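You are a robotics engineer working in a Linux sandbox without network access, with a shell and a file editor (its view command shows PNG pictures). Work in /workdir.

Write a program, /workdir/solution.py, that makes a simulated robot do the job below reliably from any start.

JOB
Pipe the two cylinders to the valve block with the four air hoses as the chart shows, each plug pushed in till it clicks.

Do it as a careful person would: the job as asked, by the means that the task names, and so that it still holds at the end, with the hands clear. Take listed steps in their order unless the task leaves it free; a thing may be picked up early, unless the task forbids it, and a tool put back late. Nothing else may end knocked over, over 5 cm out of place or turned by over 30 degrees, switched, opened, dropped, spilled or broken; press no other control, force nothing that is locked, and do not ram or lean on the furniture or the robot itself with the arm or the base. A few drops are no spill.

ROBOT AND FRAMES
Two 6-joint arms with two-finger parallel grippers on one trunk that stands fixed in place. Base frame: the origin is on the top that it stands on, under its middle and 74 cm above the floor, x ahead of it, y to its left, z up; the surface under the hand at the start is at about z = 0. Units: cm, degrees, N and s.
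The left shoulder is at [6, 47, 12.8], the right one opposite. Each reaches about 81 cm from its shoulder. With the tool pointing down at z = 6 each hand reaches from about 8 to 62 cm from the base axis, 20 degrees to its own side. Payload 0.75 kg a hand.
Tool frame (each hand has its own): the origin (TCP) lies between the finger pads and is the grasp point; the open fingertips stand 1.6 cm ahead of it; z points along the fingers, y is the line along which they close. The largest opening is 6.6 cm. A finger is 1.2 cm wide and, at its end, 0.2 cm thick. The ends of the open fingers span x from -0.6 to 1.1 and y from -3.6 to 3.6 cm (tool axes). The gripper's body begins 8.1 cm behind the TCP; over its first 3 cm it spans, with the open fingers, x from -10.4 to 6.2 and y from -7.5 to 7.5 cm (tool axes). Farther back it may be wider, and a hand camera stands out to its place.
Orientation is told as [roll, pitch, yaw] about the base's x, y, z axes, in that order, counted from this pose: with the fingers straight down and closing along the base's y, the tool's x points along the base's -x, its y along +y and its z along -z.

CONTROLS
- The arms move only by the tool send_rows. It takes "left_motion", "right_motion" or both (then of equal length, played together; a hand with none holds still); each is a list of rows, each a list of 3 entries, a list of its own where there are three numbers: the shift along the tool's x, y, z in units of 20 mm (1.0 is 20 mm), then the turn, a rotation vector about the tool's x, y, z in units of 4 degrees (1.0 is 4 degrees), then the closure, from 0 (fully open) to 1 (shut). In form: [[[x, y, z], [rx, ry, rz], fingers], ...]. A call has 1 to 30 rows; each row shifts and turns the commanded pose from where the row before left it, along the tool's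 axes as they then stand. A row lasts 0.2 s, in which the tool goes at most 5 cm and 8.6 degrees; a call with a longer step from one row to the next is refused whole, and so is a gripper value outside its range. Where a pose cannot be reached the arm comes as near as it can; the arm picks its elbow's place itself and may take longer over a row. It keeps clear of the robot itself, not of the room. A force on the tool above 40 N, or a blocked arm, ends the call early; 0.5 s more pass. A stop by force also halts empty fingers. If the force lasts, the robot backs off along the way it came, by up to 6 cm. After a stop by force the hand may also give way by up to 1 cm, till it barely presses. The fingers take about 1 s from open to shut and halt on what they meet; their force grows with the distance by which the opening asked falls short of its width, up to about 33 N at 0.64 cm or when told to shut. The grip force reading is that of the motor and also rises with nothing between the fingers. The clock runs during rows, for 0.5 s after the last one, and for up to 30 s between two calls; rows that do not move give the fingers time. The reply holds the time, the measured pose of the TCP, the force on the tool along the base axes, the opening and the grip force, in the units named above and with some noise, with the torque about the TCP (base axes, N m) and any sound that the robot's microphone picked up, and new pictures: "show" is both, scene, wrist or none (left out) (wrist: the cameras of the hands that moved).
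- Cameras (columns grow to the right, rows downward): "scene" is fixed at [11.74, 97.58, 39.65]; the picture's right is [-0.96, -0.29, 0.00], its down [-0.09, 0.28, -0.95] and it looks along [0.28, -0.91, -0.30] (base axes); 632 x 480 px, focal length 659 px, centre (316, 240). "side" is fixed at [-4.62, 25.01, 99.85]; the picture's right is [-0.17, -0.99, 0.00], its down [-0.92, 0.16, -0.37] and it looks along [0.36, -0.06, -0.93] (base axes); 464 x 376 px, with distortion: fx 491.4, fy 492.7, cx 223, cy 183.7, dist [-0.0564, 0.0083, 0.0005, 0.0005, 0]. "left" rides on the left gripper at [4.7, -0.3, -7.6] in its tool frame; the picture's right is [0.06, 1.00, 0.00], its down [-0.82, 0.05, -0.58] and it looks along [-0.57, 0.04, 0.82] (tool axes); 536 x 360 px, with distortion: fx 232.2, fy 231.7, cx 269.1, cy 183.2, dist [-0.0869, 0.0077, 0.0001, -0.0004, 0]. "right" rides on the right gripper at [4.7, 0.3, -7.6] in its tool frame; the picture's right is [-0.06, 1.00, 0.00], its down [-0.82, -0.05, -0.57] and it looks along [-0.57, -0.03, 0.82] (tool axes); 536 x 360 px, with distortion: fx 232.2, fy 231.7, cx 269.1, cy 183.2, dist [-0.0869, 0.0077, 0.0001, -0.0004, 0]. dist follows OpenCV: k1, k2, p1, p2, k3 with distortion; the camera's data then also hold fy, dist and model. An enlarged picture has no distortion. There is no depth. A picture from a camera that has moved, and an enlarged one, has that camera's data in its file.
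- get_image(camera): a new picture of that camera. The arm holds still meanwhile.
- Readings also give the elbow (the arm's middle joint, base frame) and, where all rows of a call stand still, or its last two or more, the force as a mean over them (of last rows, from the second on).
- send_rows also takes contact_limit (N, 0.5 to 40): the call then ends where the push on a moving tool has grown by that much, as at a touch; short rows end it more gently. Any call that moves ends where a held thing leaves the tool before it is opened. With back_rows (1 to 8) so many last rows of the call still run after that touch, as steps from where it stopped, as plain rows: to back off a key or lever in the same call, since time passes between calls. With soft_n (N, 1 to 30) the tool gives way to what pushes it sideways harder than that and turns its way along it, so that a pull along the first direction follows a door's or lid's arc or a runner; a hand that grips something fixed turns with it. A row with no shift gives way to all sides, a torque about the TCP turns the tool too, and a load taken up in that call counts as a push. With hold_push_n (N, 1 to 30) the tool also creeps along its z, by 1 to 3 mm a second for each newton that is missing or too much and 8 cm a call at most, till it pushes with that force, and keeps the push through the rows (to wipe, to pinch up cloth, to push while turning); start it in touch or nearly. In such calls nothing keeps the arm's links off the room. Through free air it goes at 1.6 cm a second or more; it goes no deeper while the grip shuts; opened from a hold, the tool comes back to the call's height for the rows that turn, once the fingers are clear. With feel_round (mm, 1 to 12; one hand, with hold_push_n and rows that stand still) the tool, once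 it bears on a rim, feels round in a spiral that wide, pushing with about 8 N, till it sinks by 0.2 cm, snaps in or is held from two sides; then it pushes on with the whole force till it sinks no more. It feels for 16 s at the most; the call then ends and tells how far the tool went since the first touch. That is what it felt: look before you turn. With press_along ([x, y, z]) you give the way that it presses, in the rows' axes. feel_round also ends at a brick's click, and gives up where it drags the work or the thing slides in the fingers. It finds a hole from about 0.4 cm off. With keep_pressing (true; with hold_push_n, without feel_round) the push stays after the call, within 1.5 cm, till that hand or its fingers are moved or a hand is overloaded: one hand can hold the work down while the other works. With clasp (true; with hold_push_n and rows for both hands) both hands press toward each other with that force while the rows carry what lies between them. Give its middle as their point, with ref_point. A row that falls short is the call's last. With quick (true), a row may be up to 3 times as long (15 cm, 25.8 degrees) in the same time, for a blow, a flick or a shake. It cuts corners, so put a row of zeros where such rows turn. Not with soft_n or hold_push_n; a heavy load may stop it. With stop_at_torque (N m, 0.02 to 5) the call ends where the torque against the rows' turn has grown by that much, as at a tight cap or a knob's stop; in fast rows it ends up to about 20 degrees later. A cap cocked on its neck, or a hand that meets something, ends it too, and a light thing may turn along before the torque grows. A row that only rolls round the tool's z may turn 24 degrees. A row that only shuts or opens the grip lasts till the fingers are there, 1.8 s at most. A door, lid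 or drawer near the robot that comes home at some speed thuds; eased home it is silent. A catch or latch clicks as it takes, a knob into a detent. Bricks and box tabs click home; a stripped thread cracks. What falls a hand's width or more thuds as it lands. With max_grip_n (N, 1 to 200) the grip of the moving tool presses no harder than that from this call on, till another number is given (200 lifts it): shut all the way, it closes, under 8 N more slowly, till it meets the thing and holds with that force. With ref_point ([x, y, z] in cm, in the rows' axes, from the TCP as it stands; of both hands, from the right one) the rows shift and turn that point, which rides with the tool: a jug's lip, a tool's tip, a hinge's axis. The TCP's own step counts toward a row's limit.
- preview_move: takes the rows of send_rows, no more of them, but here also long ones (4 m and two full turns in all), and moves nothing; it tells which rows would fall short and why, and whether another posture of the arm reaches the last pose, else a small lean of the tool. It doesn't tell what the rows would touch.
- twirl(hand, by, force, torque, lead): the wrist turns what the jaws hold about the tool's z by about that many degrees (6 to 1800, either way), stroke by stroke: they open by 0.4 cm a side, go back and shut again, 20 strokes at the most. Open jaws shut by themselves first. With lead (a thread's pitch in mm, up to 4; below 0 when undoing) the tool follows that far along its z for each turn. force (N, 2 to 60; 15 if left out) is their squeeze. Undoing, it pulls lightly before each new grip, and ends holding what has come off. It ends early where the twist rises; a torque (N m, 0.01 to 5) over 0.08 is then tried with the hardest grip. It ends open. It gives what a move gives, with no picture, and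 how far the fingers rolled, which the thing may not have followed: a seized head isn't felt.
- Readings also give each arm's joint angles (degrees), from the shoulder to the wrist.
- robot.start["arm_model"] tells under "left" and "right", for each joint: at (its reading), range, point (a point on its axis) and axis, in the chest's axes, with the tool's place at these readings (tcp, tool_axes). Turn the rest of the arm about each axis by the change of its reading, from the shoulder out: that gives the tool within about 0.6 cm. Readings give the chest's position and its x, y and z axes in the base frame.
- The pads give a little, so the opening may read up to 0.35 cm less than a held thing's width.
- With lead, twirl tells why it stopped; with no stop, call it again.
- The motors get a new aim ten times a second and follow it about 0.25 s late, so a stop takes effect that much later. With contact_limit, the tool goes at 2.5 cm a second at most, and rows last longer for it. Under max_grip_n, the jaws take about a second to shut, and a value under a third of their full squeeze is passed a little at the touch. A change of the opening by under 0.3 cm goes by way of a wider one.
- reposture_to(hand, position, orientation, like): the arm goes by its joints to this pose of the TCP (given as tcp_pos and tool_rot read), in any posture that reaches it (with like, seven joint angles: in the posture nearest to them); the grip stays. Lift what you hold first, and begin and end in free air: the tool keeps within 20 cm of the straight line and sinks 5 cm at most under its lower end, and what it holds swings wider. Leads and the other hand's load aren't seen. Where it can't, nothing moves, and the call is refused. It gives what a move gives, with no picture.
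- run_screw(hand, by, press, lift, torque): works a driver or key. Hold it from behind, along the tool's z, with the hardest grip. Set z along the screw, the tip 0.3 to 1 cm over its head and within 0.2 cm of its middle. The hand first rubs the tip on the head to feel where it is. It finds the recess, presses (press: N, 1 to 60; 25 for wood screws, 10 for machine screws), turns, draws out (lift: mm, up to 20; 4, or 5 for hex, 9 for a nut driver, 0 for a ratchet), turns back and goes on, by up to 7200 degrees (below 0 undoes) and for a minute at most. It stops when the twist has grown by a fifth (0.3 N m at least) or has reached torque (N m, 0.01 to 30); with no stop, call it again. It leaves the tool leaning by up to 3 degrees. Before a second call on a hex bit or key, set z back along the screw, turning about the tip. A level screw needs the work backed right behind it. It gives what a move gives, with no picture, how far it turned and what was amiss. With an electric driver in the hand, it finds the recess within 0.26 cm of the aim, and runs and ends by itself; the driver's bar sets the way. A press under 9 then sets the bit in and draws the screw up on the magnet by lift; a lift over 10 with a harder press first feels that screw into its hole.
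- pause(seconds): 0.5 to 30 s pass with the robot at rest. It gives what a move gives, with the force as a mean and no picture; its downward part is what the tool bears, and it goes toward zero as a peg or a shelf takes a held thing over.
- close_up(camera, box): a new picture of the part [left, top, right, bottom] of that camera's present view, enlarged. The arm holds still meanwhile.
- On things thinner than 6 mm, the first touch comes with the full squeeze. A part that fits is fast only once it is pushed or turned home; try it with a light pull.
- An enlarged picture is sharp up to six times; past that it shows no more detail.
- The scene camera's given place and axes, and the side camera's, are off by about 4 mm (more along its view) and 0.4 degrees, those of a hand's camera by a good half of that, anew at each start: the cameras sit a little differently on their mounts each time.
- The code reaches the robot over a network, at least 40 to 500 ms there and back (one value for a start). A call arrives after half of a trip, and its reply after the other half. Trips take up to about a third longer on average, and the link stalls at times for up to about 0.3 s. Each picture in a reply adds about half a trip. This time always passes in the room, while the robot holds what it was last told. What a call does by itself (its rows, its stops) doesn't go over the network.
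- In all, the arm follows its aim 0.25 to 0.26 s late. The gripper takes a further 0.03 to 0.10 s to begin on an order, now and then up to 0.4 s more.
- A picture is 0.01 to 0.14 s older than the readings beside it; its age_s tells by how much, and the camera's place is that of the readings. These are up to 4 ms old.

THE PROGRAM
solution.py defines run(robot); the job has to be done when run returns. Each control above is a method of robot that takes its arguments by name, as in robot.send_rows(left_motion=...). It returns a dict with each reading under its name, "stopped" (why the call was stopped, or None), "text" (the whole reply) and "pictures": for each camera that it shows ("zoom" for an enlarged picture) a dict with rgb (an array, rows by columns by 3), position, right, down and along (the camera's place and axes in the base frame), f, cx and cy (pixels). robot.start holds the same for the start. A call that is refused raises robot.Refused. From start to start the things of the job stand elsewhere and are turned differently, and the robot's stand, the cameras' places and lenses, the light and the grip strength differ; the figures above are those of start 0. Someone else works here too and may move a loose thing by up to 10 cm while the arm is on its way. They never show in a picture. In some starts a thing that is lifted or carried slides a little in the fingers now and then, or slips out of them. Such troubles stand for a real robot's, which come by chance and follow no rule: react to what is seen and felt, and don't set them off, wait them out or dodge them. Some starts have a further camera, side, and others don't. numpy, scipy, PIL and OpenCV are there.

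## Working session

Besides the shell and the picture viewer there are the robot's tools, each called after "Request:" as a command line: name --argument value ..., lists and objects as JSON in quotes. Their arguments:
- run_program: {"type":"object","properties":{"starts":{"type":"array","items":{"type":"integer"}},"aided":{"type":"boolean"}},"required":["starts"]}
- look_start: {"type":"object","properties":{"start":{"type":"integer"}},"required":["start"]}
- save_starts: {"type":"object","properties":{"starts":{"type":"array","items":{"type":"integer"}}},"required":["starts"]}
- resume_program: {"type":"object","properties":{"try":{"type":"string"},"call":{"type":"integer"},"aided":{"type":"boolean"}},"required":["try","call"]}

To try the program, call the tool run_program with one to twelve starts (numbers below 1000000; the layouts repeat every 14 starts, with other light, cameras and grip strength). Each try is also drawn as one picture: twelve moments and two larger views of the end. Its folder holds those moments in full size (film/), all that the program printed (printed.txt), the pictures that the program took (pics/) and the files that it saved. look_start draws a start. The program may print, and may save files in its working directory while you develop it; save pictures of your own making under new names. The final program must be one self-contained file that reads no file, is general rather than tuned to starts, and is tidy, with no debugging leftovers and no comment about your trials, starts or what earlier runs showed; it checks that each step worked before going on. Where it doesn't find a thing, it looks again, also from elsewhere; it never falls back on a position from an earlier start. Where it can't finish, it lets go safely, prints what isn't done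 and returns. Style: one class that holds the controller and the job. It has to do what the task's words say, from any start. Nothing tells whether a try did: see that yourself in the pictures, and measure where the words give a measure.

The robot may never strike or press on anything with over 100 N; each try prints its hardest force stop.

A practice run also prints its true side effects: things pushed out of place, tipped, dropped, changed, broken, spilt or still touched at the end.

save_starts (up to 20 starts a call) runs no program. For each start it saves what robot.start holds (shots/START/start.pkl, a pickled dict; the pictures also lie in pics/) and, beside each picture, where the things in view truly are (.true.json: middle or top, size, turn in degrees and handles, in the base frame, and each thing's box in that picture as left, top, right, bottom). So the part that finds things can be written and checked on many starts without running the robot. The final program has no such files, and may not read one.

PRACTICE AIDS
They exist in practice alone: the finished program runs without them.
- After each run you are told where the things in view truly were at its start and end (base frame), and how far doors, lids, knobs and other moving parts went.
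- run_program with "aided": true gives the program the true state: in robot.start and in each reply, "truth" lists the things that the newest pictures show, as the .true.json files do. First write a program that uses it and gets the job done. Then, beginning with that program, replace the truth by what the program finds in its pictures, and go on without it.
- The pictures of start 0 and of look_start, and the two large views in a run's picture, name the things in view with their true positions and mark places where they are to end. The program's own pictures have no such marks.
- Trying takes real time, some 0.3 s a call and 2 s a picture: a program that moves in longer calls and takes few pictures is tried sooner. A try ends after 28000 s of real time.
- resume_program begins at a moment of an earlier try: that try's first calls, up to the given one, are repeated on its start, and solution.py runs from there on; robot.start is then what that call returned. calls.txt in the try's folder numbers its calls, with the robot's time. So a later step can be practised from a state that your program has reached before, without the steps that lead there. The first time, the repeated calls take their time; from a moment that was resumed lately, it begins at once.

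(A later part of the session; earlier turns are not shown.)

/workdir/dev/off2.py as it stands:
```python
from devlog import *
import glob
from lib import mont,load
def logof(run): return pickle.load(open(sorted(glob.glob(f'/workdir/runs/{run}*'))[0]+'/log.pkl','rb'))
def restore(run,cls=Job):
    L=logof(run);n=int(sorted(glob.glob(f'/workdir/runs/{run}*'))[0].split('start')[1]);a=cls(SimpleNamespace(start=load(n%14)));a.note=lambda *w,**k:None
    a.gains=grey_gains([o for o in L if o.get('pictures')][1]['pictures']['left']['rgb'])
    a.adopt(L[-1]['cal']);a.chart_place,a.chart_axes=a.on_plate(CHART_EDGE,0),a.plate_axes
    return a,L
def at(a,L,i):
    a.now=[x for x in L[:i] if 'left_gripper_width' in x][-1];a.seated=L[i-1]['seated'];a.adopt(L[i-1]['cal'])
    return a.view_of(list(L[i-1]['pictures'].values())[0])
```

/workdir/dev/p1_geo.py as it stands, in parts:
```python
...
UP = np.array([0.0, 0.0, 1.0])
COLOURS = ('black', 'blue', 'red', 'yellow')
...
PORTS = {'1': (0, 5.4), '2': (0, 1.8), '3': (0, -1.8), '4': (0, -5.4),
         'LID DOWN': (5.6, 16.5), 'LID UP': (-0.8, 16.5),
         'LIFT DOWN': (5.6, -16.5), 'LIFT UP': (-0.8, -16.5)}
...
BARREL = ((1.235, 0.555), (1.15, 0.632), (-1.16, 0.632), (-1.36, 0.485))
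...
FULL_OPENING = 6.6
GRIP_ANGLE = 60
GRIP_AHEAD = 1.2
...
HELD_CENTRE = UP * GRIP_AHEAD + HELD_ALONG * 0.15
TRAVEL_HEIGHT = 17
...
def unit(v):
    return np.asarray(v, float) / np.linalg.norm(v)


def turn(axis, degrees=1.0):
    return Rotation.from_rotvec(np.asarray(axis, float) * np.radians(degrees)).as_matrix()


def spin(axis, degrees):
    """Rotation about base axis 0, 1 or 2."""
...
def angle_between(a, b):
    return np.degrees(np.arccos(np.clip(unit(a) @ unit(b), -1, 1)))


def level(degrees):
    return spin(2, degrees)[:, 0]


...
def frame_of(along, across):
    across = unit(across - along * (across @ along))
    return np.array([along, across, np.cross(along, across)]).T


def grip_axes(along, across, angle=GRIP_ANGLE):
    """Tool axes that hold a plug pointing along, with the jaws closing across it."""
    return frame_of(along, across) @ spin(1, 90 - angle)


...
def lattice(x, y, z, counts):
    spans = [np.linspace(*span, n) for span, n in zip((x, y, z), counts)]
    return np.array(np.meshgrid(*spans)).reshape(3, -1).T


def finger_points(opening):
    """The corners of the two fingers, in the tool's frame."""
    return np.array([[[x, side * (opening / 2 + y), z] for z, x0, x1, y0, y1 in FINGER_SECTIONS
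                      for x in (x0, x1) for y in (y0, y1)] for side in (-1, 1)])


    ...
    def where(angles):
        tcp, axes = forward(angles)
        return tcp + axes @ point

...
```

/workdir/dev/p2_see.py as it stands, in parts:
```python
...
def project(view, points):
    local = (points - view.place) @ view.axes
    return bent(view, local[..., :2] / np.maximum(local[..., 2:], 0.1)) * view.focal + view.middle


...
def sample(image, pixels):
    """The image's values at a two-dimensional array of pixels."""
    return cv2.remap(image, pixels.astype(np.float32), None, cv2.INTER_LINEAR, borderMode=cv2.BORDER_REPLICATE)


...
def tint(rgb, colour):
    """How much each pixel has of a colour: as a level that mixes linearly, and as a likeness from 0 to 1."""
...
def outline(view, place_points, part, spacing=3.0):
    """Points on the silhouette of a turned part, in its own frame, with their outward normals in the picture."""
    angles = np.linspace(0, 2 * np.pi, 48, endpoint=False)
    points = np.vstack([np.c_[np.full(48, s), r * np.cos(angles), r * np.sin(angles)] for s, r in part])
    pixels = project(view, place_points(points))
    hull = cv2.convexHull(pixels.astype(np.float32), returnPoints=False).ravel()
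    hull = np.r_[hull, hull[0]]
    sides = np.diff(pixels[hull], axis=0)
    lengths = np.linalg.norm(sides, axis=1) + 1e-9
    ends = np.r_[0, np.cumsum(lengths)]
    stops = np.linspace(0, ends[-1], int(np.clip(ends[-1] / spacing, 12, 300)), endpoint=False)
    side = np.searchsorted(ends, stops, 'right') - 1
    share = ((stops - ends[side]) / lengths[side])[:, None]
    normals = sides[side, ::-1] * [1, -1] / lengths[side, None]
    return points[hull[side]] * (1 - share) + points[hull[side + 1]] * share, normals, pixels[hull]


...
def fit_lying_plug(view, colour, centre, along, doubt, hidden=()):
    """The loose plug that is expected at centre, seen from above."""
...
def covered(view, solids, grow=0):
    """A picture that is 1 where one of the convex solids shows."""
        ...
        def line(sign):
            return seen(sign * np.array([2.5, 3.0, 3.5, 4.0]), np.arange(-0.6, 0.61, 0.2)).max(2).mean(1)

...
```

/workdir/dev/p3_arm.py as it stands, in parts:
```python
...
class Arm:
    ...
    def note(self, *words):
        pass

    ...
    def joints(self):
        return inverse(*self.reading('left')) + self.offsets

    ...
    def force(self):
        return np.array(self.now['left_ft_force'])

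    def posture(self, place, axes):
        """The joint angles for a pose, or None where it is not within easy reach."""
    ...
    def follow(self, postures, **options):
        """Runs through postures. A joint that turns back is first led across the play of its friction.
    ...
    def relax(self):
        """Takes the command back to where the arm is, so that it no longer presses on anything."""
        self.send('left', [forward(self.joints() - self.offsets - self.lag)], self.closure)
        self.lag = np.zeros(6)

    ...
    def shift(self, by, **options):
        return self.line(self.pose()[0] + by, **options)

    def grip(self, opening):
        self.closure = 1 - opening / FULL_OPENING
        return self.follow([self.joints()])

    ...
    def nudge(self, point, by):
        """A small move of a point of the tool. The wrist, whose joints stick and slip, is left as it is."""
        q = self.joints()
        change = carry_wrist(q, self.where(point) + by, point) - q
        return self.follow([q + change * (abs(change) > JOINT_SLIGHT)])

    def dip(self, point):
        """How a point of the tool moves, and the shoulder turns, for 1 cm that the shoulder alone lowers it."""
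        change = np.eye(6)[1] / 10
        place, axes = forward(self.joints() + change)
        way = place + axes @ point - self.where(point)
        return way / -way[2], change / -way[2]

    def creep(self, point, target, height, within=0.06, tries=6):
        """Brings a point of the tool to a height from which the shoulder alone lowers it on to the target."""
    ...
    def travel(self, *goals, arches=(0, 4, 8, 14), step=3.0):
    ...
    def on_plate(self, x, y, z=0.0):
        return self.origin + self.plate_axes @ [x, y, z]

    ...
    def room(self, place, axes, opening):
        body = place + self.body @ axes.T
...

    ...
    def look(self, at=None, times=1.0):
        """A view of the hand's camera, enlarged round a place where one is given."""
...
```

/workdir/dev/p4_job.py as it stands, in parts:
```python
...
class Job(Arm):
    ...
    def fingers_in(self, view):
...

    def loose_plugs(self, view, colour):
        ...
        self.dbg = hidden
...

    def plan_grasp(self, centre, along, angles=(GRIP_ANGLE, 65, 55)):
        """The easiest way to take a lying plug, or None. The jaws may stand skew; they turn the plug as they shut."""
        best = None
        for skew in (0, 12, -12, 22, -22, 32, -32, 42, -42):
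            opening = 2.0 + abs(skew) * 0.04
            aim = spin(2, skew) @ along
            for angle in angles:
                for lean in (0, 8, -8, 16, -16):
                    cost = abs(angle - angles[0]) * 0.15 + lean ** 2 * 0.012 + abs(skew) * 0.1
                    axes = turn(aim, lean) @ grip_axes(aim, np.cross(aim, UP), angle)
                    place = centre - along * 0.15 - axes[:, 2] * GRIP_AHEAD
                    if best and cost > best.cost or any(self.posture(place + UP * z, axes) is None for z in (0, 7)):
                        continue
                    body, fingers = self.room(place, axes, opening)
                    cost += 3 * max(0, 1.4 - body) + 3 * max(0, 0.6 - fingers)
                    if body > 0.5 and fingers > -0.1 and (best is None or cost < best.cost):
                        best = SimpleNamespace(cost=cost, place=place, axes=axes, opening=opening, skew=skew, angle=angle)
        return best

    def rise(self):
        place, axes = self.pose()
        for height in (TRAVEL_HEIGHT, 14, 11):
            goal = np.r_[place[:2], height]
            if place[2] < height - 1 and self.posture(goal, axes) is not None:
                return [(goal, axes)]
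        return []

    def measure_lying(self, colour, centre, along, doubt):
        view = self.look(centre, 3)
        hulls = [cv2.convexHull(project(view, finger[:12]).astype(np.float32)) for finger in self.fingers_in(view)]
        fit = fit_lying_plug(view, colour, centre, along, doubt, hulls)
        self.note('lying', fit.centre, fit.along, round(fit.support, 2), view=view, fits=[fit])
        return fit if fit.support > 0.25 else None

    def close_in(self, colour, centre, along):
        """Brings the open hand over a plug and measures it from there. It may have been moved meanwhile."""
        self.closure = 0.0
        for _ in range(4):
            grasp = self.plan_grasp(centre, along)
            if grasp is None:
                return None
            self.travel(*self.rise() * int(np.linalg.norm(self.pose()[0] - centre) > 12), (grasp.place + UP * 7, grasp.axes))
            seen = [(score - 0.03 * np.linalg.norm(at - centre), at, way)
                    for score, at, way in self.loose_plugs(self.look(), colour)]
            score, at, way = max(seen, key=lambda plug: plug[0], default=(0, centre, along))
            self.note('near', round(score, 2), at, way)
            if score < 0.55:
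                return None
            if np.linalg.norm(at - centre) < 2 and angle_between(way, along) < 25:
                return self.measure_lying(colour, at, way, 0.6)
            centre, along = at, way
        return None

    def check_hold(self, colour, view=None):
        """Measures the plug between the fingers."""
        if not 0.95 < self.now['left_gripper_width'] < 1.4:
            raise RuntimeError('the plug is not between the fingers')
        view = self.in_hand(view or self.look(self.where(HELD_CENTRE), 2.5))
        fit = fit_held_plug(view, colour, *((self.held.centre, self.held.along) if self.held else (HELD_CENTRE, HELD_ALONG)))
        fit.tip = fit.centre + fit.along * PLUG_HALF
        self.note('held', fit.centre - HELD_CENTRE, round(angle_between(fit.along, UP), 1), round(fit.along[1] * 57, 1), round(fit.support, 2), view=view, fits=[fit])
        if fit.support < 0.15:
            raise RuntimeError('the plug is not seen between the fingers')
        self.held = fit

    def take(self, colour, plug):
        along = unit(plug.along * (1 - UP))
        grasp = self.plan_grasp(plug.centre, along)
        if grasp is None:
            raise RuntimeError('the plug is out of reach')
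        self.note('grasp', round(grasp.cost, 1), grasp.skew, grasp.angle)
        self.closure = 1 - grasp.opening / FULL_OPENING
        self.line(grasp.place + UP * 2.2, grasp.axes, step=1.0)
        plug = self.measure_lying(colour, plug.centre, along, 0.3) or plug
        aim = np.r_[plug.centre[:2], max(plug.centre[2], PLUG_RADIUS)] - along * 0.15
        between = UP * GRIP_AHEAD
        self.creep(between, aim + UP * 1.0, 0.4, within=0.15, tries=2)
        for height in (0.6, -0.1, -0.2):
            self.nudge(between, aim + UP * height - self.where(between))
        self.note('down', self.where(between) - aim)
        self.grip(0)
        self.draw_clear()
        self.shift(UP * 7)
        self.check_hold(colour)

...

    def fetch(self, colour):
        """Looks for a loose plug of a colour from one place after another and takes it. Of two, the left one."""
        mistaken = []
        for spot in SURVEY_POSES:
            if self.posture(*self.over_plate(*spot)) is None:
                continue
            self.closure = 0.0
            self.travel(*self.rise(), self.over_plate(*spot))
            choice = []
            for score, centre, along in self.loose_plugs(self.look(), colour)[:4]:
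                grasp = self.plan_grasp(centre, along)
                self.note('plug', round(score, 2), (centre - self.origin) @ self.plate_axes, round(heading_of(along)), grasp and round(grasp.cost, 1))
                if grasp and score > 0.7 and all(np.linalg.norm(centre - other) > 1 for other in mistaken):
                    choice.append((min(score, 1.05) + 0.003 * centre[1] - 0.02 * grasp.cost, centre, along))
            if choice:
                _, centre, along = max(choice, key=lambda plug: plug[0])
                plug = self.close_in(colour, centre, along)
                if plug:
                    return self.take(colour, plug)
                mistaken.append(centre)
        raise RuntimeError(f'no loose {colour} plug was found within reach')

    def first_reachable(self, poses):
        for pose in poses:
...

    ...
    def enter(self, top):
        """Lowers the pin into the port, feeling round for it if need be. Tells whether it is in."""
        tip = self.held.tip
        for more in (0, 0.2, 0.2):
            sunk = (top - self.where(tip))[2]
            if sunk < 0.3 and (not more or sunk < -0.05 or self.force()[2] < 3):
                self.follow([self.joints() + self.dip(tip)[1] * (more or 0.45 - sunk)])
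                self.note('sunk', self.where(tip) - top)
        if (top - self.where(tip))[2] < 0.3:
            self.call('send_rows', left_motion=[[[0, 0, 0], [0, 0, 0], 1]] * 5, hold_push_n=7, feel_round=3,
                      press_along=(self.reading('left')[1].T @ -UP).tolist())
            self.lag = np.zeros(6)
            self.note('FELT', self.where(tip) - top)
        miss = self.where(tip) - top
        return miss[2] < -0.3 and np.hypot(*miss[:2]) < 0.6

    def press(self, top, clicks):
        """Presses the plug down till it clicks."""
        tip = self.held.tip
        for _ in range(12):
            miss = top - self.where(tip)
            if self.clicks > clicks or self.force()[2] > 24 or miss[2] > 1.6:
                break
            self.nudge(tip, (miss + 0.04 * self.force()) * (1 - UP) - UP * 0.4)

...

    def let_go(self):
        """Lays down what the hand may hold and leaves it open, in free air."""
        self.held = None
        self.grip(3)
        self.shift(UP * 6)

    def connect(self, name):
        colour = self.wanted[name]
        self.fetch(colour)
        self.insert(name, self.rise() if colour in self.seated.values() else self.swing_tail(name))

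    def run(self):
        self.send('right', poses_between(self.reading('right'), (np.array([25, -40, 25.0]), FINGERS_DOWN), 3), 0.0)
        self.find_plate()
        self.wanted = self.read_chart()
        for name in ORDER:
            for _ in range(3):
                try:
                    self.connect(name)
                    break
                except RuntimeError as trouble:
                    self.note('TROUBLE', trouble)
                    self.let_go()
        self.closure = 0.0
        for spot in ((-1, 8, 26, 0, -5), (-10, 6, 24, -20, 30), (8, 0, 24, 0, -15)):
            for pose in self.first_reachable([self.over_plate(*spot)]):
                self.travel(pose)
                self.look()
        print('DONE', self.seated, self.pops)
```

View /workdir/v/a.png

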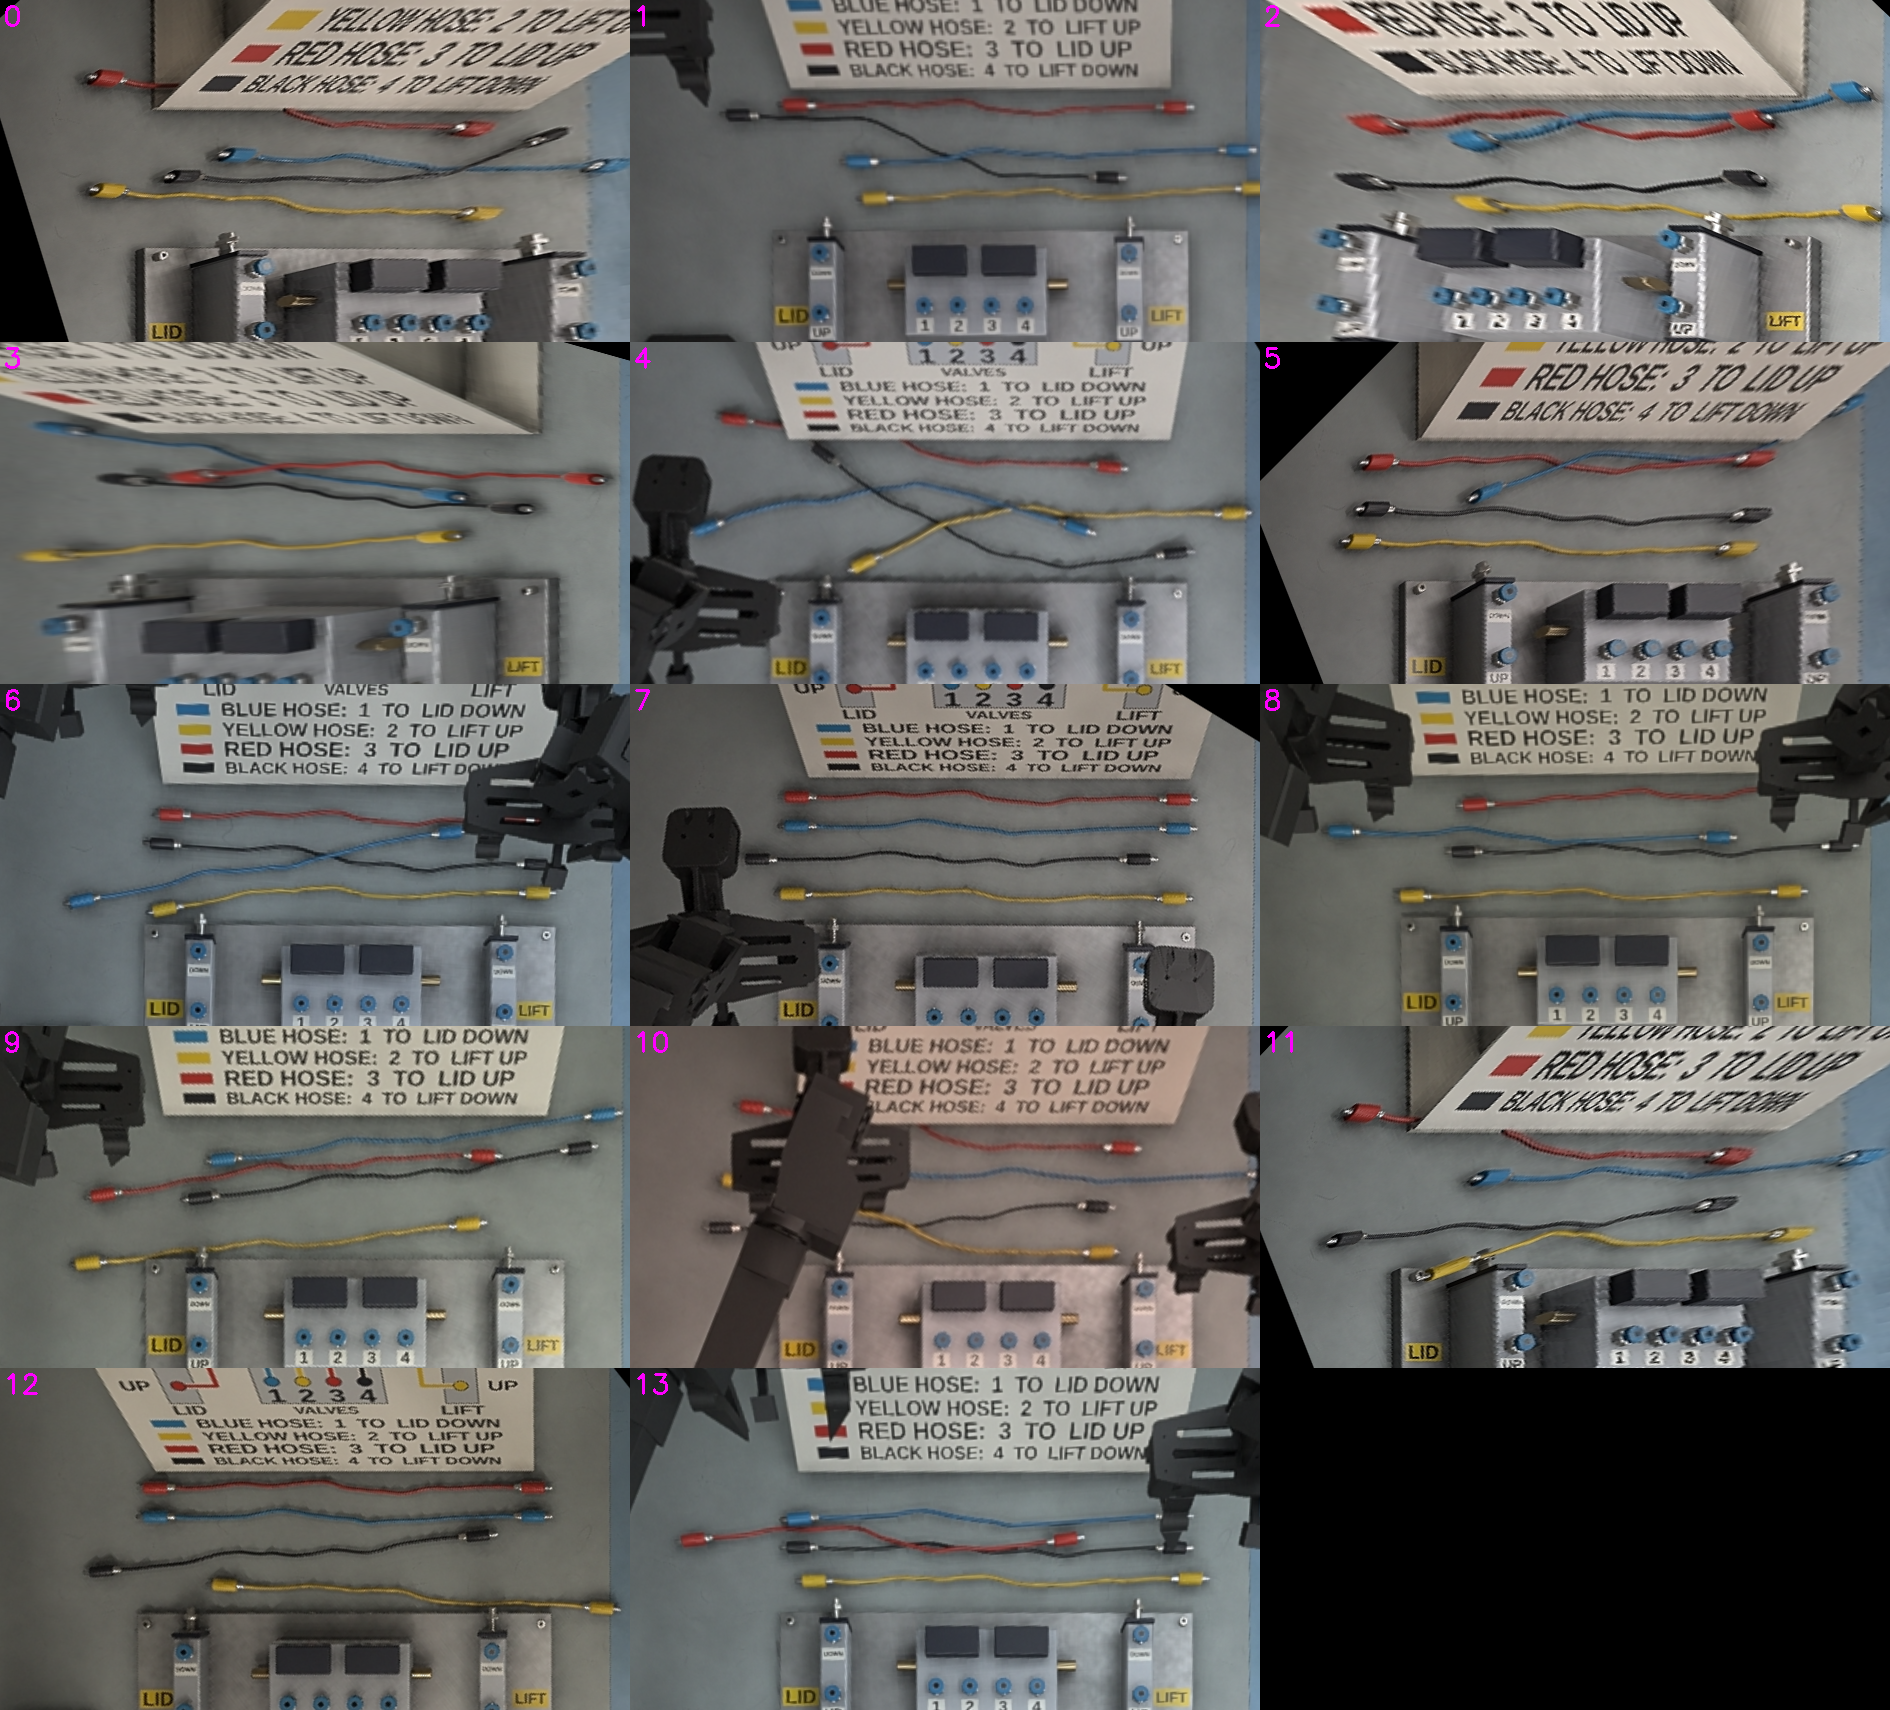

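```bash
cd /workdir/dev; cat > ed.py <<'E'
def sub(f,a,b,n=1):
    s=open(f).read();assert a in s,(f,a);open(f,'w').write(s.replace(a,b,n))
def cut(f,a,b,new):
    s=open(f).read();i=s.index(a);j=s.index(b,i);open(f,'w').write(s[:i]+new+s[j:])
E
python - <<'E'
from ed import *
J='p4_job.py'
cut(J,'    def measure_lying(','    def close_in(','''    def measure_lying(self, colour, centre, along, doubt):
        """Measures a plug from close by, and how much of other hoses lies beside its barrel, ahead of it and behind."""
        view = self.look(centre, 3)
        hulls = [cv2.convexHull(project(view, finger[:12]).astype(np.float32)) for finger in self.fingers_in(view)]
        fit = fit_lying_plug(view, colour, centre, along, doubt, hulls)
        if fit.support < 0.18:
            self.note('lying', None, view=view, fits=[fit])
            return None
        fit.along = unit(fit.along * (1 - UP))
        axes = frame_of(fit.along, np.cross(UP, fit.along))
        free = 1 - covered(view, [*self.fingers_in(view), fit.centre + turned(BARREL) @ axes.T], 3)
        inks = {other: tint(view.rgb, other)[1] * free for other in COLOURS}

        def clutter(lengthwise, across, colours):
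            spots = fit.centre + lattice(lengthwise, across, (-0.35, -0.35), (9, 25, 1)) @ axes.T
            seen = np.max([sample(inks[other], project(view, spots.reshape(25, 9, 3))) for other in colours], 0)
            return (seen > 0.5).mean() * np.ptp(across)

        others = [other for other in COLOURS if other != colour]
        fit.beside = clutter((-0.9, 0.9), (-1.4, 1.4), COLOURS)
        fit.ahead, fit.behind = clutter((2.3, 3.3), (-0.7, 0.7), others), clutter((-3.3, -2.3), (-0.7, 0.7), others)
        self.note('lying', fit.centre, fit.along, round(fit.support, 2), 'clutter', np.array([fit.beside, fit.ahead, fit.behind]), view=view, fits=[fit])
        return fit

    def part_hoses(self, plug, ahead):
        """Sets the nearly shut fingers down at one end of a plug and opens them, to sweep other hoses aside."""
        grasp = self.plan_grasp(plug.centre + plug.along * (3.2 if ahead else -2.9), plug.along, (3.6,))
        if grasp is None or grasp.skew:
            return
        between = UP * GRIP_AHEAD
        aim = grasp.place + grasp.axes @ between
        self.closure = 1 - 0.7 / FULL_OPENING
        self.line(grasp.place + UP * 2.2, grasp.axes, step=1.0)
        self.set_down(between, aim)
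        self.grip(4.4)
        self.shift(UP * 4)

    def set_down(self, point, aim):
        self.creep(point, aim + UP * 1.0, 0.4, within=0.15, tries=2)
        for height in (0.6, 0, -0.05):
            self.nudge(point, aim + UP * height - self.where(point))
        self.note('down', self.where(point) - aim)

''')
cut(J,'    def plan_grasp(','    def rise(','''    def plan_grasp(self, centre, along, openings=(2.0,)):
        """The easiest way to take a lying plug, or None. The jaws may stand skew; they turn the plug as they shut."""
        best = None
        for skew in (0, 12, -12, 22, -22, 32, -32, 42, -42):
            opening = openings[0] + abs(skew) * 0.04
            aim = spin(2, skew) @ along
            for angle in (GRIP_ANGLE, 65, 55):
                for lean in (0, 8, -8, 16, -16):
                    cost = abs(angle - GRIP_ANGLE) * 0.15 + lean ** 2 * 0.012 + abs(skew) * 0.1
                    axes = turn(aim, lean) @ grip_axes(aim, np.cross(aim, UP), angle)
                    place = centre - along * 0.15 - axes[:, 2] * GRIP_AHEAD
                    if best and cost > best.cost or any(self.posture(place + UP * z, axes) is None for z in (0, 7)):
                        continue
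                    body, fingers = self.room(place, axes, opening)
                    cost += 3 * max(0, 1.4 - body) + 3 * max(0, 0.6 - fingers)
                    if body > 0.5 and fingers > -0.1 and (best is None or cost < best.cost):
                        best = SimpleNamespace(cost=cost, place=place, axes=axes, opening=opening, skew=skew, angle=angle)
        return best

''')
sub(J,'openings=(2.0,)','least_opening=2.0');sub(J,'openings[0]','least_opening');sub(J,'(3.6,))','3.6)')
cut(J,'    def close_in(','    def check_hold(','''    def close_in(self, colour, centre, along):
        """Brings the open hand over a plug and measures it from there. It may have been moved meanwhile."""
        ends = [True, False]
        for _ in range(6):
            grasp = self.plan_grasp(centre, along)
            if grasp is None:
                return None
            self.closure = 0.0
            self.travel(*self.rise() * int(np.linalg.norm(self.pose()[0] - centre) > 12), (grasp.place + UP * 7, grasp.axes))
            seen = [(score - 0.03 * np.linalg.norm(at - centre), at, way)
                    for score, at, way in self.loose_plugs(self.look(), colour)]
            score, at, way = max(seen, key=lambda plug: plug[0], default=(0, centre, along))
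            self.note('near', round(score, 2), at, way)
            if score < 0.55:
                return None
            if np.linalg.norm(at - centre) < 2 and angle_between(way, along) < 25:
                plug = self.measure_lying(colour, at, way, 0.6)
                if plug is None or plug.beside < 0.08 or not ends:
                    return plug
                self.part_hoses(plug, ends.pop(-1 if plug.ahead > plug.behind + 0.05 else 0))
            centre, along = at, way
        return None

''')
sub(J,'''        if fit.support < 0.15:
            raise RuntimeError('the plug is not seen between the fingers')
''','''        if fit.support < 0.15:
            raise RuntimeError('the plug is not seen between the fingers')
        if not 38 < angle_between(fit.along, UP) < 85 or np.linalg.norm(fit.centre - HELD_CENTRE) > 1:
            raise RuntimeError('the plug has slipped in the fingers')
''')
cut(J,'    def take(','    def fetch(','''    def take(self, colour, plug):
        grasp = self.plan_grasp(plug.centre, plug.along)
        if grasp is None:
            raise RuntimeError('the plug is out of reach')
        self.note('grasp', round(grasp.cost, 1), grasp.skew, grasp.angle)
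        self.closure = 1 - grasp.opening / FULL_OPENING
        self.line(grasp.place + UP * 2.2, grasp.axes, step=1.0)
        closer = self.measure_lying(colour, plug.centre, plug.along, 0.3)
        centre = closer.centre if closer and closer.support > 0.6 * plug.support else plug.centre
        self.set_down(UP * GRIP_AHEAD, np.r_[centre[:2], max(centre[2], 0.4)] - plug.along * 0.15)
        self.grip(0)
        self.draw_clear()
        self.shift(UP * 7)
        self.check_hold(colour)

    def draw_clear(self):
        pass

''')
sub(J,'''        for more in (0, 0.2, 0.2):
            sunk = (top - self.where(tip))[2]
            if sunk < 0.3 and (not more or sunk < -0.05 or self.force()[2] < 3):
                self.follow([self.joints() + self.dip(tip)[1] * (more or 0.45 - sunk)])
                self.note('sunk', self.where(tip) - top)
''','''        for step in (0.45 + (self.where(tip) - top)[2], 0.25, 0.25, 0.25):
            self.follow([self.joints() + self.dip(tip)[1] * step])
            self.note('sunk', self.where(tip) - top)
            if (top - self.where(tip))[2] > 0.3 or self.force()[2] > 5.5:
                break
''')
sub(J,'(miss + 0.04 * self.force()) * (1 - UP) - UP * 0.4','0.5 * miss * (1 - UP) - UP * 0.4')
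cut(J,'    def let_go(','    def connect(','''    def let_go(self, name):
        """Lays down what the hand may hold, where it can be taken again, and leaves the hand open in free air."""
        self.held = None
        self.relax()
        if self.closure == 1 and self.now['left_gripper_width'] > 0.3:
            other = [port for port, colour in self.seated.items() if colour == self.wanted[name]]
            y = min(PORTS[other[0]][1] + 20, 30) if other else 26
            axes = self.plate_axes @ grip_axes(level(80), np.cross(level(80), UP))
            poses = [pose for z in (TRAVEL_HEIGHT, 2.2)
                     for pose in self.first_reachable((self.on_plate(x, y, z), axes) for x in (16, 18, 14))]
            self.travel(*self.rise(), *poses)
        self.grip(3)
        self.shift(UP * 6)

''')
sub(J,'self.let_go()','self.let_go(name)')
sub('p1_geo.py','def finger_points(','''def turned(profile):
    """Points on the surface of a turned part."""
    angles = np.linspace(0, 2 * np.pi, 48, endpoint=False)
    return np.vstack([np.c_[np.full(48, s), r * np.cos(angles), r * np.sin(angles)] for s, r in profile])


def finger_points(''')
sub('p2_see.py','''    angles = np.linspace(0, 2 * np.pi, 48, endpoint=False)
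    points = np.vstack([np.c_[np.full(48, s), r * np.cos(angles), r * np.sin(angles)] for s, r in part])
''','''    points = turned(part)
''')
E
cat > t_lying.py <<'E'
from off2 import *
a,L=restore(sys.argv[1]);a.note=lambda *w,**k:print(*w)
for i,o in enumerate(L,1):
    if o['tag'].startswith('measure_lying<close'):
        v=at(a,L,i);P=a.where(HELD_CENTRE)
        tr=sorted([t for t in o['truth'] if t['name'].endswith('plug')],key=lambda t:np.linalg.norm((t['centre']-P)[:2]))[0]
        a.look=lambda *x:v;print(i,tr['name'],end=' ')
        a.measure_lying(tr['name'].split()[0],np.r_[P[:2],.65],unit(a.pose()[1][:,0]*[1,1,0]),.9)
E
python t_lying.py 015; python t_lying.py 014
```

```text
24 black hose plug lying [44.6  40.37  0.42] [-0.01  1.   -0.  ] 0.56 clutter [0.47 0.   0.  ]
62 yellow hose plug lying [40.84 36.44  0.47] [0. 1. 0.] 1.0 clutter [0.31 0.   0.35]
96 black hose plug lying [49.29 24.06  0.37] [-0.18  0.98  0.  ] 0.33 clutter [0.82 0.24 0.  ]
132 blue hose plug lying [49.74 -4.79  0.92] [ 0.89 -0.46 -0.  ] 0.87 clutter [0.34 1.39 0.  ]
30 black hose plug lying [44.52 40.39  0.47] [-0.01  1.   -0.  ] 0.57 clutter [0.47 0.   0.  ]
130 black hose plug lying [50.81 23.82  0.88] [ 0.07  1.   -0.  ] 0.33 clutter [0.8  0.09 0.  ]
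259 yellow hose plug lying [40.79 39.03  0.53] [-0.03  1.    0.  ] 1.0 clutter [0.42 0.   0.37]
347 yellow hose plug lying [45.94 17.06  0.41] [-0.09  1.   -0.  ] 1.0 clutter [0.47 0.   0.28]
450 yellow hose plug lying [44.34 19.7   0.39] [ 0.75  0.66 -0.  ] 1.0 clutter [0.15 0.04 0.27]
568 black hose plug lying None
579 black hose plug lying None
586 blue hose plug lying [48.47 36.21  0.43] [0.03 1.   0.  ] 1.0 clutter [0.47 0.   0.35]
684 blue hose plug lying [37.28 45.97  0.57] [-0.4   0.92  0.  ] 1.0 clutter [0.54 0.02 0.43]
768 blue hose plug lying [49.39 38.26  0.4 ] [ 0.97  0.23 -0.  ] 1.0 clutter [0.37 0.35 0.3 ]
884 red hose plug lying [49.98 36.21  0.49] [-0.15  0.99  0.  ] 0.99 clutter [0.86 0.58 0.22]
977 red hose plug lying [47.98 29.85  0.4 ] [ 0.47  0.88 -0.  ] 1.0 clutter [0.52 0.01 0.27]
998 red hose plug lying [46.6  34.24  0.45] [ 0.99  0.16 -0.  ] 1.0 clutter [0.34 0.34 0.09]
1100 yellow hose plug lying [40.63 25.88  0.4 ] [ 0.62  0.78 -0.  ] 0.45 clutter [0.7  0.07 0.82]
1194 yellow hose plug lying [42.04 45.99  0.39] [ 0.99 -0.12 -0.  ] 1.0 clutter [0.35 1.4  0.25]
1285 yellow hose plug lying [41.44 45.97  0.43] [ 0.93 -0.37 -0.  ] 1.0 clutter [0.36 0.84 0.43]
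1388 red hose plug lying [44.56 45.94  0.49] [ 0.64  0.77 -0.  ] 1.0 clutter [0.41 0.07 0.  ]
1477 red hose plug lying [51.74 40.01  0.32] [ 0.95 -0.32 -0.  ] 1.0 clutter [0.36 0.   0.27]
1566 red hose plug lying [37.13 50.25  0.57] [-0.99  0.16  0.  ] 1.0 clutter [0.63 0.   0.78]
1651 blue hose plug lying [46.4  26.17  0.46] [ 0.63 -0.78 -0.  ] 0.96 clutter [0.44 0.   0.4 ]
1747 blue hose plug lying [41.21 30.92  0.65] [ 0.48  0.88 -0.  ] 0.94 clutter [0.82 0.59 0.26]
1830 blue hose plug lying [40.99 25.86  0.97] [-0.34 -0.94 -0.  ] 0.67 clutter [0.24 0.   0.68]
```

```bash
cd /workdir; ls; ls dev; wc -l dev/p*.py dev/devlog.py; cat dev/p1_geo.py
```

```text
dev
pics
runs
shots
solution.py
start0
v
__pycache__
a.py
aid2.py
aided.py
arm.py
ba0.py
ba1.py
ba2.py
cal.pkl
calrun.py
ctl.py
design.py
devlog.py
ed.py
fake.py
fits.py
fric.py
lay.py
lib.py
model_ba.py
mont.py
off.py
off2.py
p1_geo.py
p2_see.py
p3_arm.py
p4_job.py
plan.py
ring0.py
servo0.py
servo1.py
show.py
t_chart.py
t_find.py
t_find2.py
t_held.py
t_lying.py
t_model.py
t_tip.py
tag.py
vw.py
  184 dev/p1_geo.py
  306 dev/p2_see.py
  287 dev/p3_arm.py
  357 dev/p4_job.py
   79 dev/plan.py
   39 dev/devlog.py
 1252 total
from types import SimpleNamespace

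import cv2
import numpy as np
from scipy import ndimage
from scipy.optimize import least_squares, linear_sum_assignment
from scipy.spatial.transform import Rotation

UP = np.array([0.0, 0.0, 1.0])
COLOURS = ('black', 'blue', 'red', 'yellow')

# The plate, in its own frame: the origin lies on the table under the middle of the valve row.
PORTS = {'1': (0, 5.4), '2': (0, 1.8), '3': (0, -1.8), '4': (0, -5.4),
         'LID DOWN': (5.6, 16.5), 'LID UP': (-0.8, 16.5),
         'LIFT DOWN': (5.6, -16.5), 'LIFT UP': (-0.8, -16.5)}
PORT_TOP = 4.6
# From right to left, so that the hand, which comes from the left, keeps out of the finished loops.
ORDER = ('LIFT DOWN', 'LIFT UP', '4', '1', '3', '2', 'LID UP', 'LID DOWN')
FITTINGS = np.array(
    [[-5.3, 9.7, -23, 23, 0, 0.8], [-2.8, 6.3, -7.6, 7.6, 0, 3.8], [3, 6.2, -6.6, 6.6, 0, 5],
     [2.4, 3.6, -9.8, 9.8, 1.6, 2.8]]
    + [box for y in (-16.5, 16.5) for box in ([-4, 7.6, y - 1.6, y + 1.6, 0, 3.9],
                                              [7.6, 10.2, y - 0.6, y + 0.6, 1.6, 2.8])]
    + [[x - 0.9, x + 0.9, y - 0.9, y + 0.9, 0, PORT_TOP] for x, y in PORTS.values()])

# Turned parts as (place along the axis, radius). A plug's axis runs from its middle to its pin.
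BARREL = ((1.235, 0.555), (1.15, 0.632), (-1.16, 0.632), (-1.36, 0.485))
PIN = ((2.21, 0.15), (1.98, 0.27), (1.235, 0.27))
FERRULE = ((-1.36, 0.41), (-2.16, 0.29))
COLLAR = ((0, 0.72), (-0.06, 0.828), (-0.3, 0.828))
MOUTH = ((0, 0.395),)
PLUG_RADIUS, PLUG_HALF, PIN_LENGTH = 0.65, 2.2, 1.0

# The chart: its lower edge ahead of the valve row, its size, and each port's dot as (to the left, up the board).
CHART_EDGE, CHART_HALF_WIDTH, CHART_LENGTH, CHART_LEAN = 25.2, 21.0, 30.5, 31
CHART_DOTS = {'1': (4.55, 16.25), '2': (1.55, 16.25), '3': (-1.55, 16.25), '4': (-4.55, 16.25),
              'LID DOWN': (13.8, 21), 'LID UP': (13.8, 15.5), 'LIFT DOWN': (-13.8, 21), 'LIFT UP': (-13.8, 15.5)}

# The left arm.
SHOULDER = np.array([6.0, 47.0, 12.8])
UPPER_ARM, FOREARM, HAND, ELBOW_OFFSET = 30.585, 30.0, 19.97, 11.227
JOINT_LOW = np.array([-175, -104, 2, -175, -105, -175.0])
JOINT_HIGH = np.array([175, 70, 178, 175, 126, 175.0])
JOINT_PLAY = np.array([0.12, 0.5, 0.3, 0, 0, 0])
JOINT_SLIGHT = np.array([0.04, 0.15, 0.07, 0, 0, 0])
FLANGE = np.array([[0, 0, 1.0], [0, 1, 0], [-1, 0, 0]])
FINGERS_DOWN = np.diag([-1.0, 1.0, -1.0])
FULL_OPENING = 6.6
GRIP_ANGLE = 60
GRIP_AHEAD = 1.2
FINGERTIPS = np.array([[0.88, -3.3, 1.6], [0.88, 3.3, 1.6]])
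FINGER_SECTIONS = ((1.6, -0.6, 0.9, 0, 0.2), (0.4, -0.8, 1.2, 0, 0.8), (-1, -1.1, 1.5, 0.1, 1.4),
                   (-2.5, -1.4, 1.9, 0.3, 2), (-4, -1.8, 2.3, 0.5, 2.4), (-5.5, -2, 2.6, 0.7, 2.6),
                   (-7, -1.5, 1.5, 0.8, 2.6))
HAND_BOXES = (((-2.2, 2.4), (-7.5, 7.5), (-10.8, -8.1), (3, 9, 2)), ((4, 6.2), (-1.2, 1.2), (-9.6, -7.5), (2, 2, 2)),
              ((-10.4, -4), (-2.3, 2.3), (-12.5, -8.6), (4, 3, 2)), ((-2.7, 2.7), (-3, 3), (-21, -13), (2, 2, 3)))

HELD_ALONG = np.array([np.sin(np.radians(GRIP_ANGLE)), 0, np.cos(np.radians(GRIP_ANGLE))])
HELD_CENTRE = UP * GRIP_AHEAD + HELD_ALONG * 0.15
TRAVEL_HEIGHT = 17

# Poses to look from: the tool's place on the plate, with its yaw, tilt and roll.
CALIBRATION_POSES = ((3, 9, 20, 10, -10, 30), (3, -6, 20, 0, 0, 20), (3, 1, 20, 5, -5, -25),
                     (5, 4, 22, -45, -10, -25), (-5, 9, 23, -30, 30, 20), (-12, 10, 29, -40, 30, 25))
CHART_POSES = ((2, 3, 25, 0, 70), (0, 14, 26, -25, 60), (6, 0, 27, 0, 62), (4, 8, 23, -12, 68))
SURVEY_POSES = ((13, 19, 29, 0, 0), (14, 31, 27, 0, 0), (14, 4, 27, 0, 0), (2, 16, 30, 0, -5), (4, -4, 28, 0, -5),
                (20, 28, 26, 20, 10), (-6, 4, 30, 0, -10), (12, -12, 25, -20, 5))


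# Geometry

def unit(v):
    return np.asarray(v, float) / np.linalg.norm(v)


def turn(axis, degrees=1.0):
    return Rotation.from_rotvec(np.asarray(axis, float) * np.radians(degrees)).as_matrix()


def spin(axis, degrees):
    """Rotation about base axis 0, 1 or 2."""
    c, s = np.cos(np.radians(degrees)), np.sin(np.radians(degrees))
    i, j = (axis + 1) % 3, (axis + 2) % 3
    m = np.eye(3)
    m[i, i], m[i, j], m[j, i], m[j, j] = c, -s, s, c
    return m


def turn_between(a, b):
    """Rotation vector in degrees, about the axes of a, that turns a into b."""
    return Rotation.from_matrix(a.T @ b).as_rotvec(degrees=True)


def angle_between(a, b):
    return np.degrees(np.arccos(np.clip(unit(a) @ unit(b), -1, 1)))


def level(degrees):
    return spin(2, degrees)[:, 0]


def heading_of(v):
    return np.degrees(np.arctan2(v[1], v[0]))


def frame_of(along, across):
    across = unit(across - along * (across @ along))
    return np.array([along, across, np.cross(along, across)]).T


def grip_axes(along, across, angle=GRIP_ANGLE):
    """Tool axes that hold a plug pointing along, with the jaws closing across it."""
    return frame_of(along, across) @ spin(1, 90 - angle)


def tool_axes(yaw, tilt, roll=0):
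    """Fingers that lean by tilt from straight down toward the heading yaw."""
    return spin(2, yaw) @ spin(1, -tilt) @ spin(0, roll) @ FINGERS_DOWN


def box_corners(box):
    return lattice(box[0:2], box[2:4], box[4:6], (2, 2, 2))


def poses_between(start, end, step):
    twist = turn_between(start[1], end[1])
    count = int(np.ceil(max(1, np.linalg.norm(end[0] - start[0]) / step, np.linalg.norm(twist) / 6)))
    return [(start[0] + (end[0] - start[0]) * t, start[1] @ turn(twist, t)) for t in np.arange(1, count + 1) / count]


def lattice(x, y, z, counts):
    spans = [np.linspace(*span, n) for span, n in zip((x, y, z), counts)]
    return np.array(np.meshgrid(*spans)).reshape(3, -1).T


def turned(profile):
    """Points on the surface of a turned part."""
    angles = np.linspace(0, 2 * np.pi, 48, endpoint=False)
    return np.vstack([np.c_[np.full(48, s), r * np.cos(angles), r * np.sin(angles)] for s, r in profile])


def finger_points(opening):
    """The corners of the two fingers, in the tool's frame."""
    return np.array([[[x, side * (opening / 2 + y), z] for z, x0, x1, y0, y1 in FINGER_SECTIONS
                      for x in (x0, x1) for y in (y0, y1)] for side in (-1, 1)])


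def forward(q):
    base = spin(2, -q[0])
    elbow = SHOULDER + (base @ spin(1, q[1] + ELBOW_OFFSET))[:, 2] * UPPER_ARM
    fore = base @ spin(1, q[1] + q[2] - 90)
    axes = fore @ spin(0, -q[3]) @ spin(1, q[4]) @ spin(0, -q[5]) @ FLANGE
    return elbow + fore[:, 0] * FOREARM + axes[:, 2] * HAND, axes


def inverse(place, axes):
    """Joint angles for a pose, with the wrist bent forward."""
    wrist = place - axes[:, 2] * HAND - SHOULDER
    far = np.clip(np.linalg.norm(wrist), 1, UPPER_ARM + FOREARM - 1e-3)
    swing = heading_of(wrist)
    rise = 90 - angle_between(wrist, UP)
    upper = np.degrees(np.arccos((UPPER_ARM ** 2 + far ** 2 - FOREARM ** 2) / (2 * UPPER_ARM * far)))
    lower = np.degrees(np.arccos((FOREARM ** 2 + far ** 2 - UPPER_ARM ** 2) / (2 * FOREARM * far)))
    lift = 90 - rise - upper - ELBOW_OFFSET
    m = (spin(2, swing) @ spin(1, lower - rise)).T @ axes @ FLANGE.T
    return np.array([-swing, lift, lower - rise + 90 - lift, -np.degrees(np.arctan2(m[1, 0], -m[2, 0])),
                     np.degrees(np.arccos(np.clip(m[0, 0], -1, 1))), -np.degrees(np.arctan2(m[0, 1], m[0, 2]))])


def carry_wrist(q, place, point=np.zeros(3)):
    """The first three joints that bring a point of the tool to place while the wrist's joints stay as in q."""
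    def where(angles):
        tcp, axes = forward(angles)
        return tcp + axes @ point

    q = q.copy()
    for _ in range(12):
        here = where(q)
        miss = place - here
        if miss @ miss < 1e-5:
            break
        slope = np.array([(where(q + d) - here) * 10 for d in np.eye(6)[:3] / 10]).T
        q[:3] += np.clip(np.linalg.solve(slope.T @ slope + 1e-4 * np.eye(3), slope.T @ miss), -10, 10)
    return q
```

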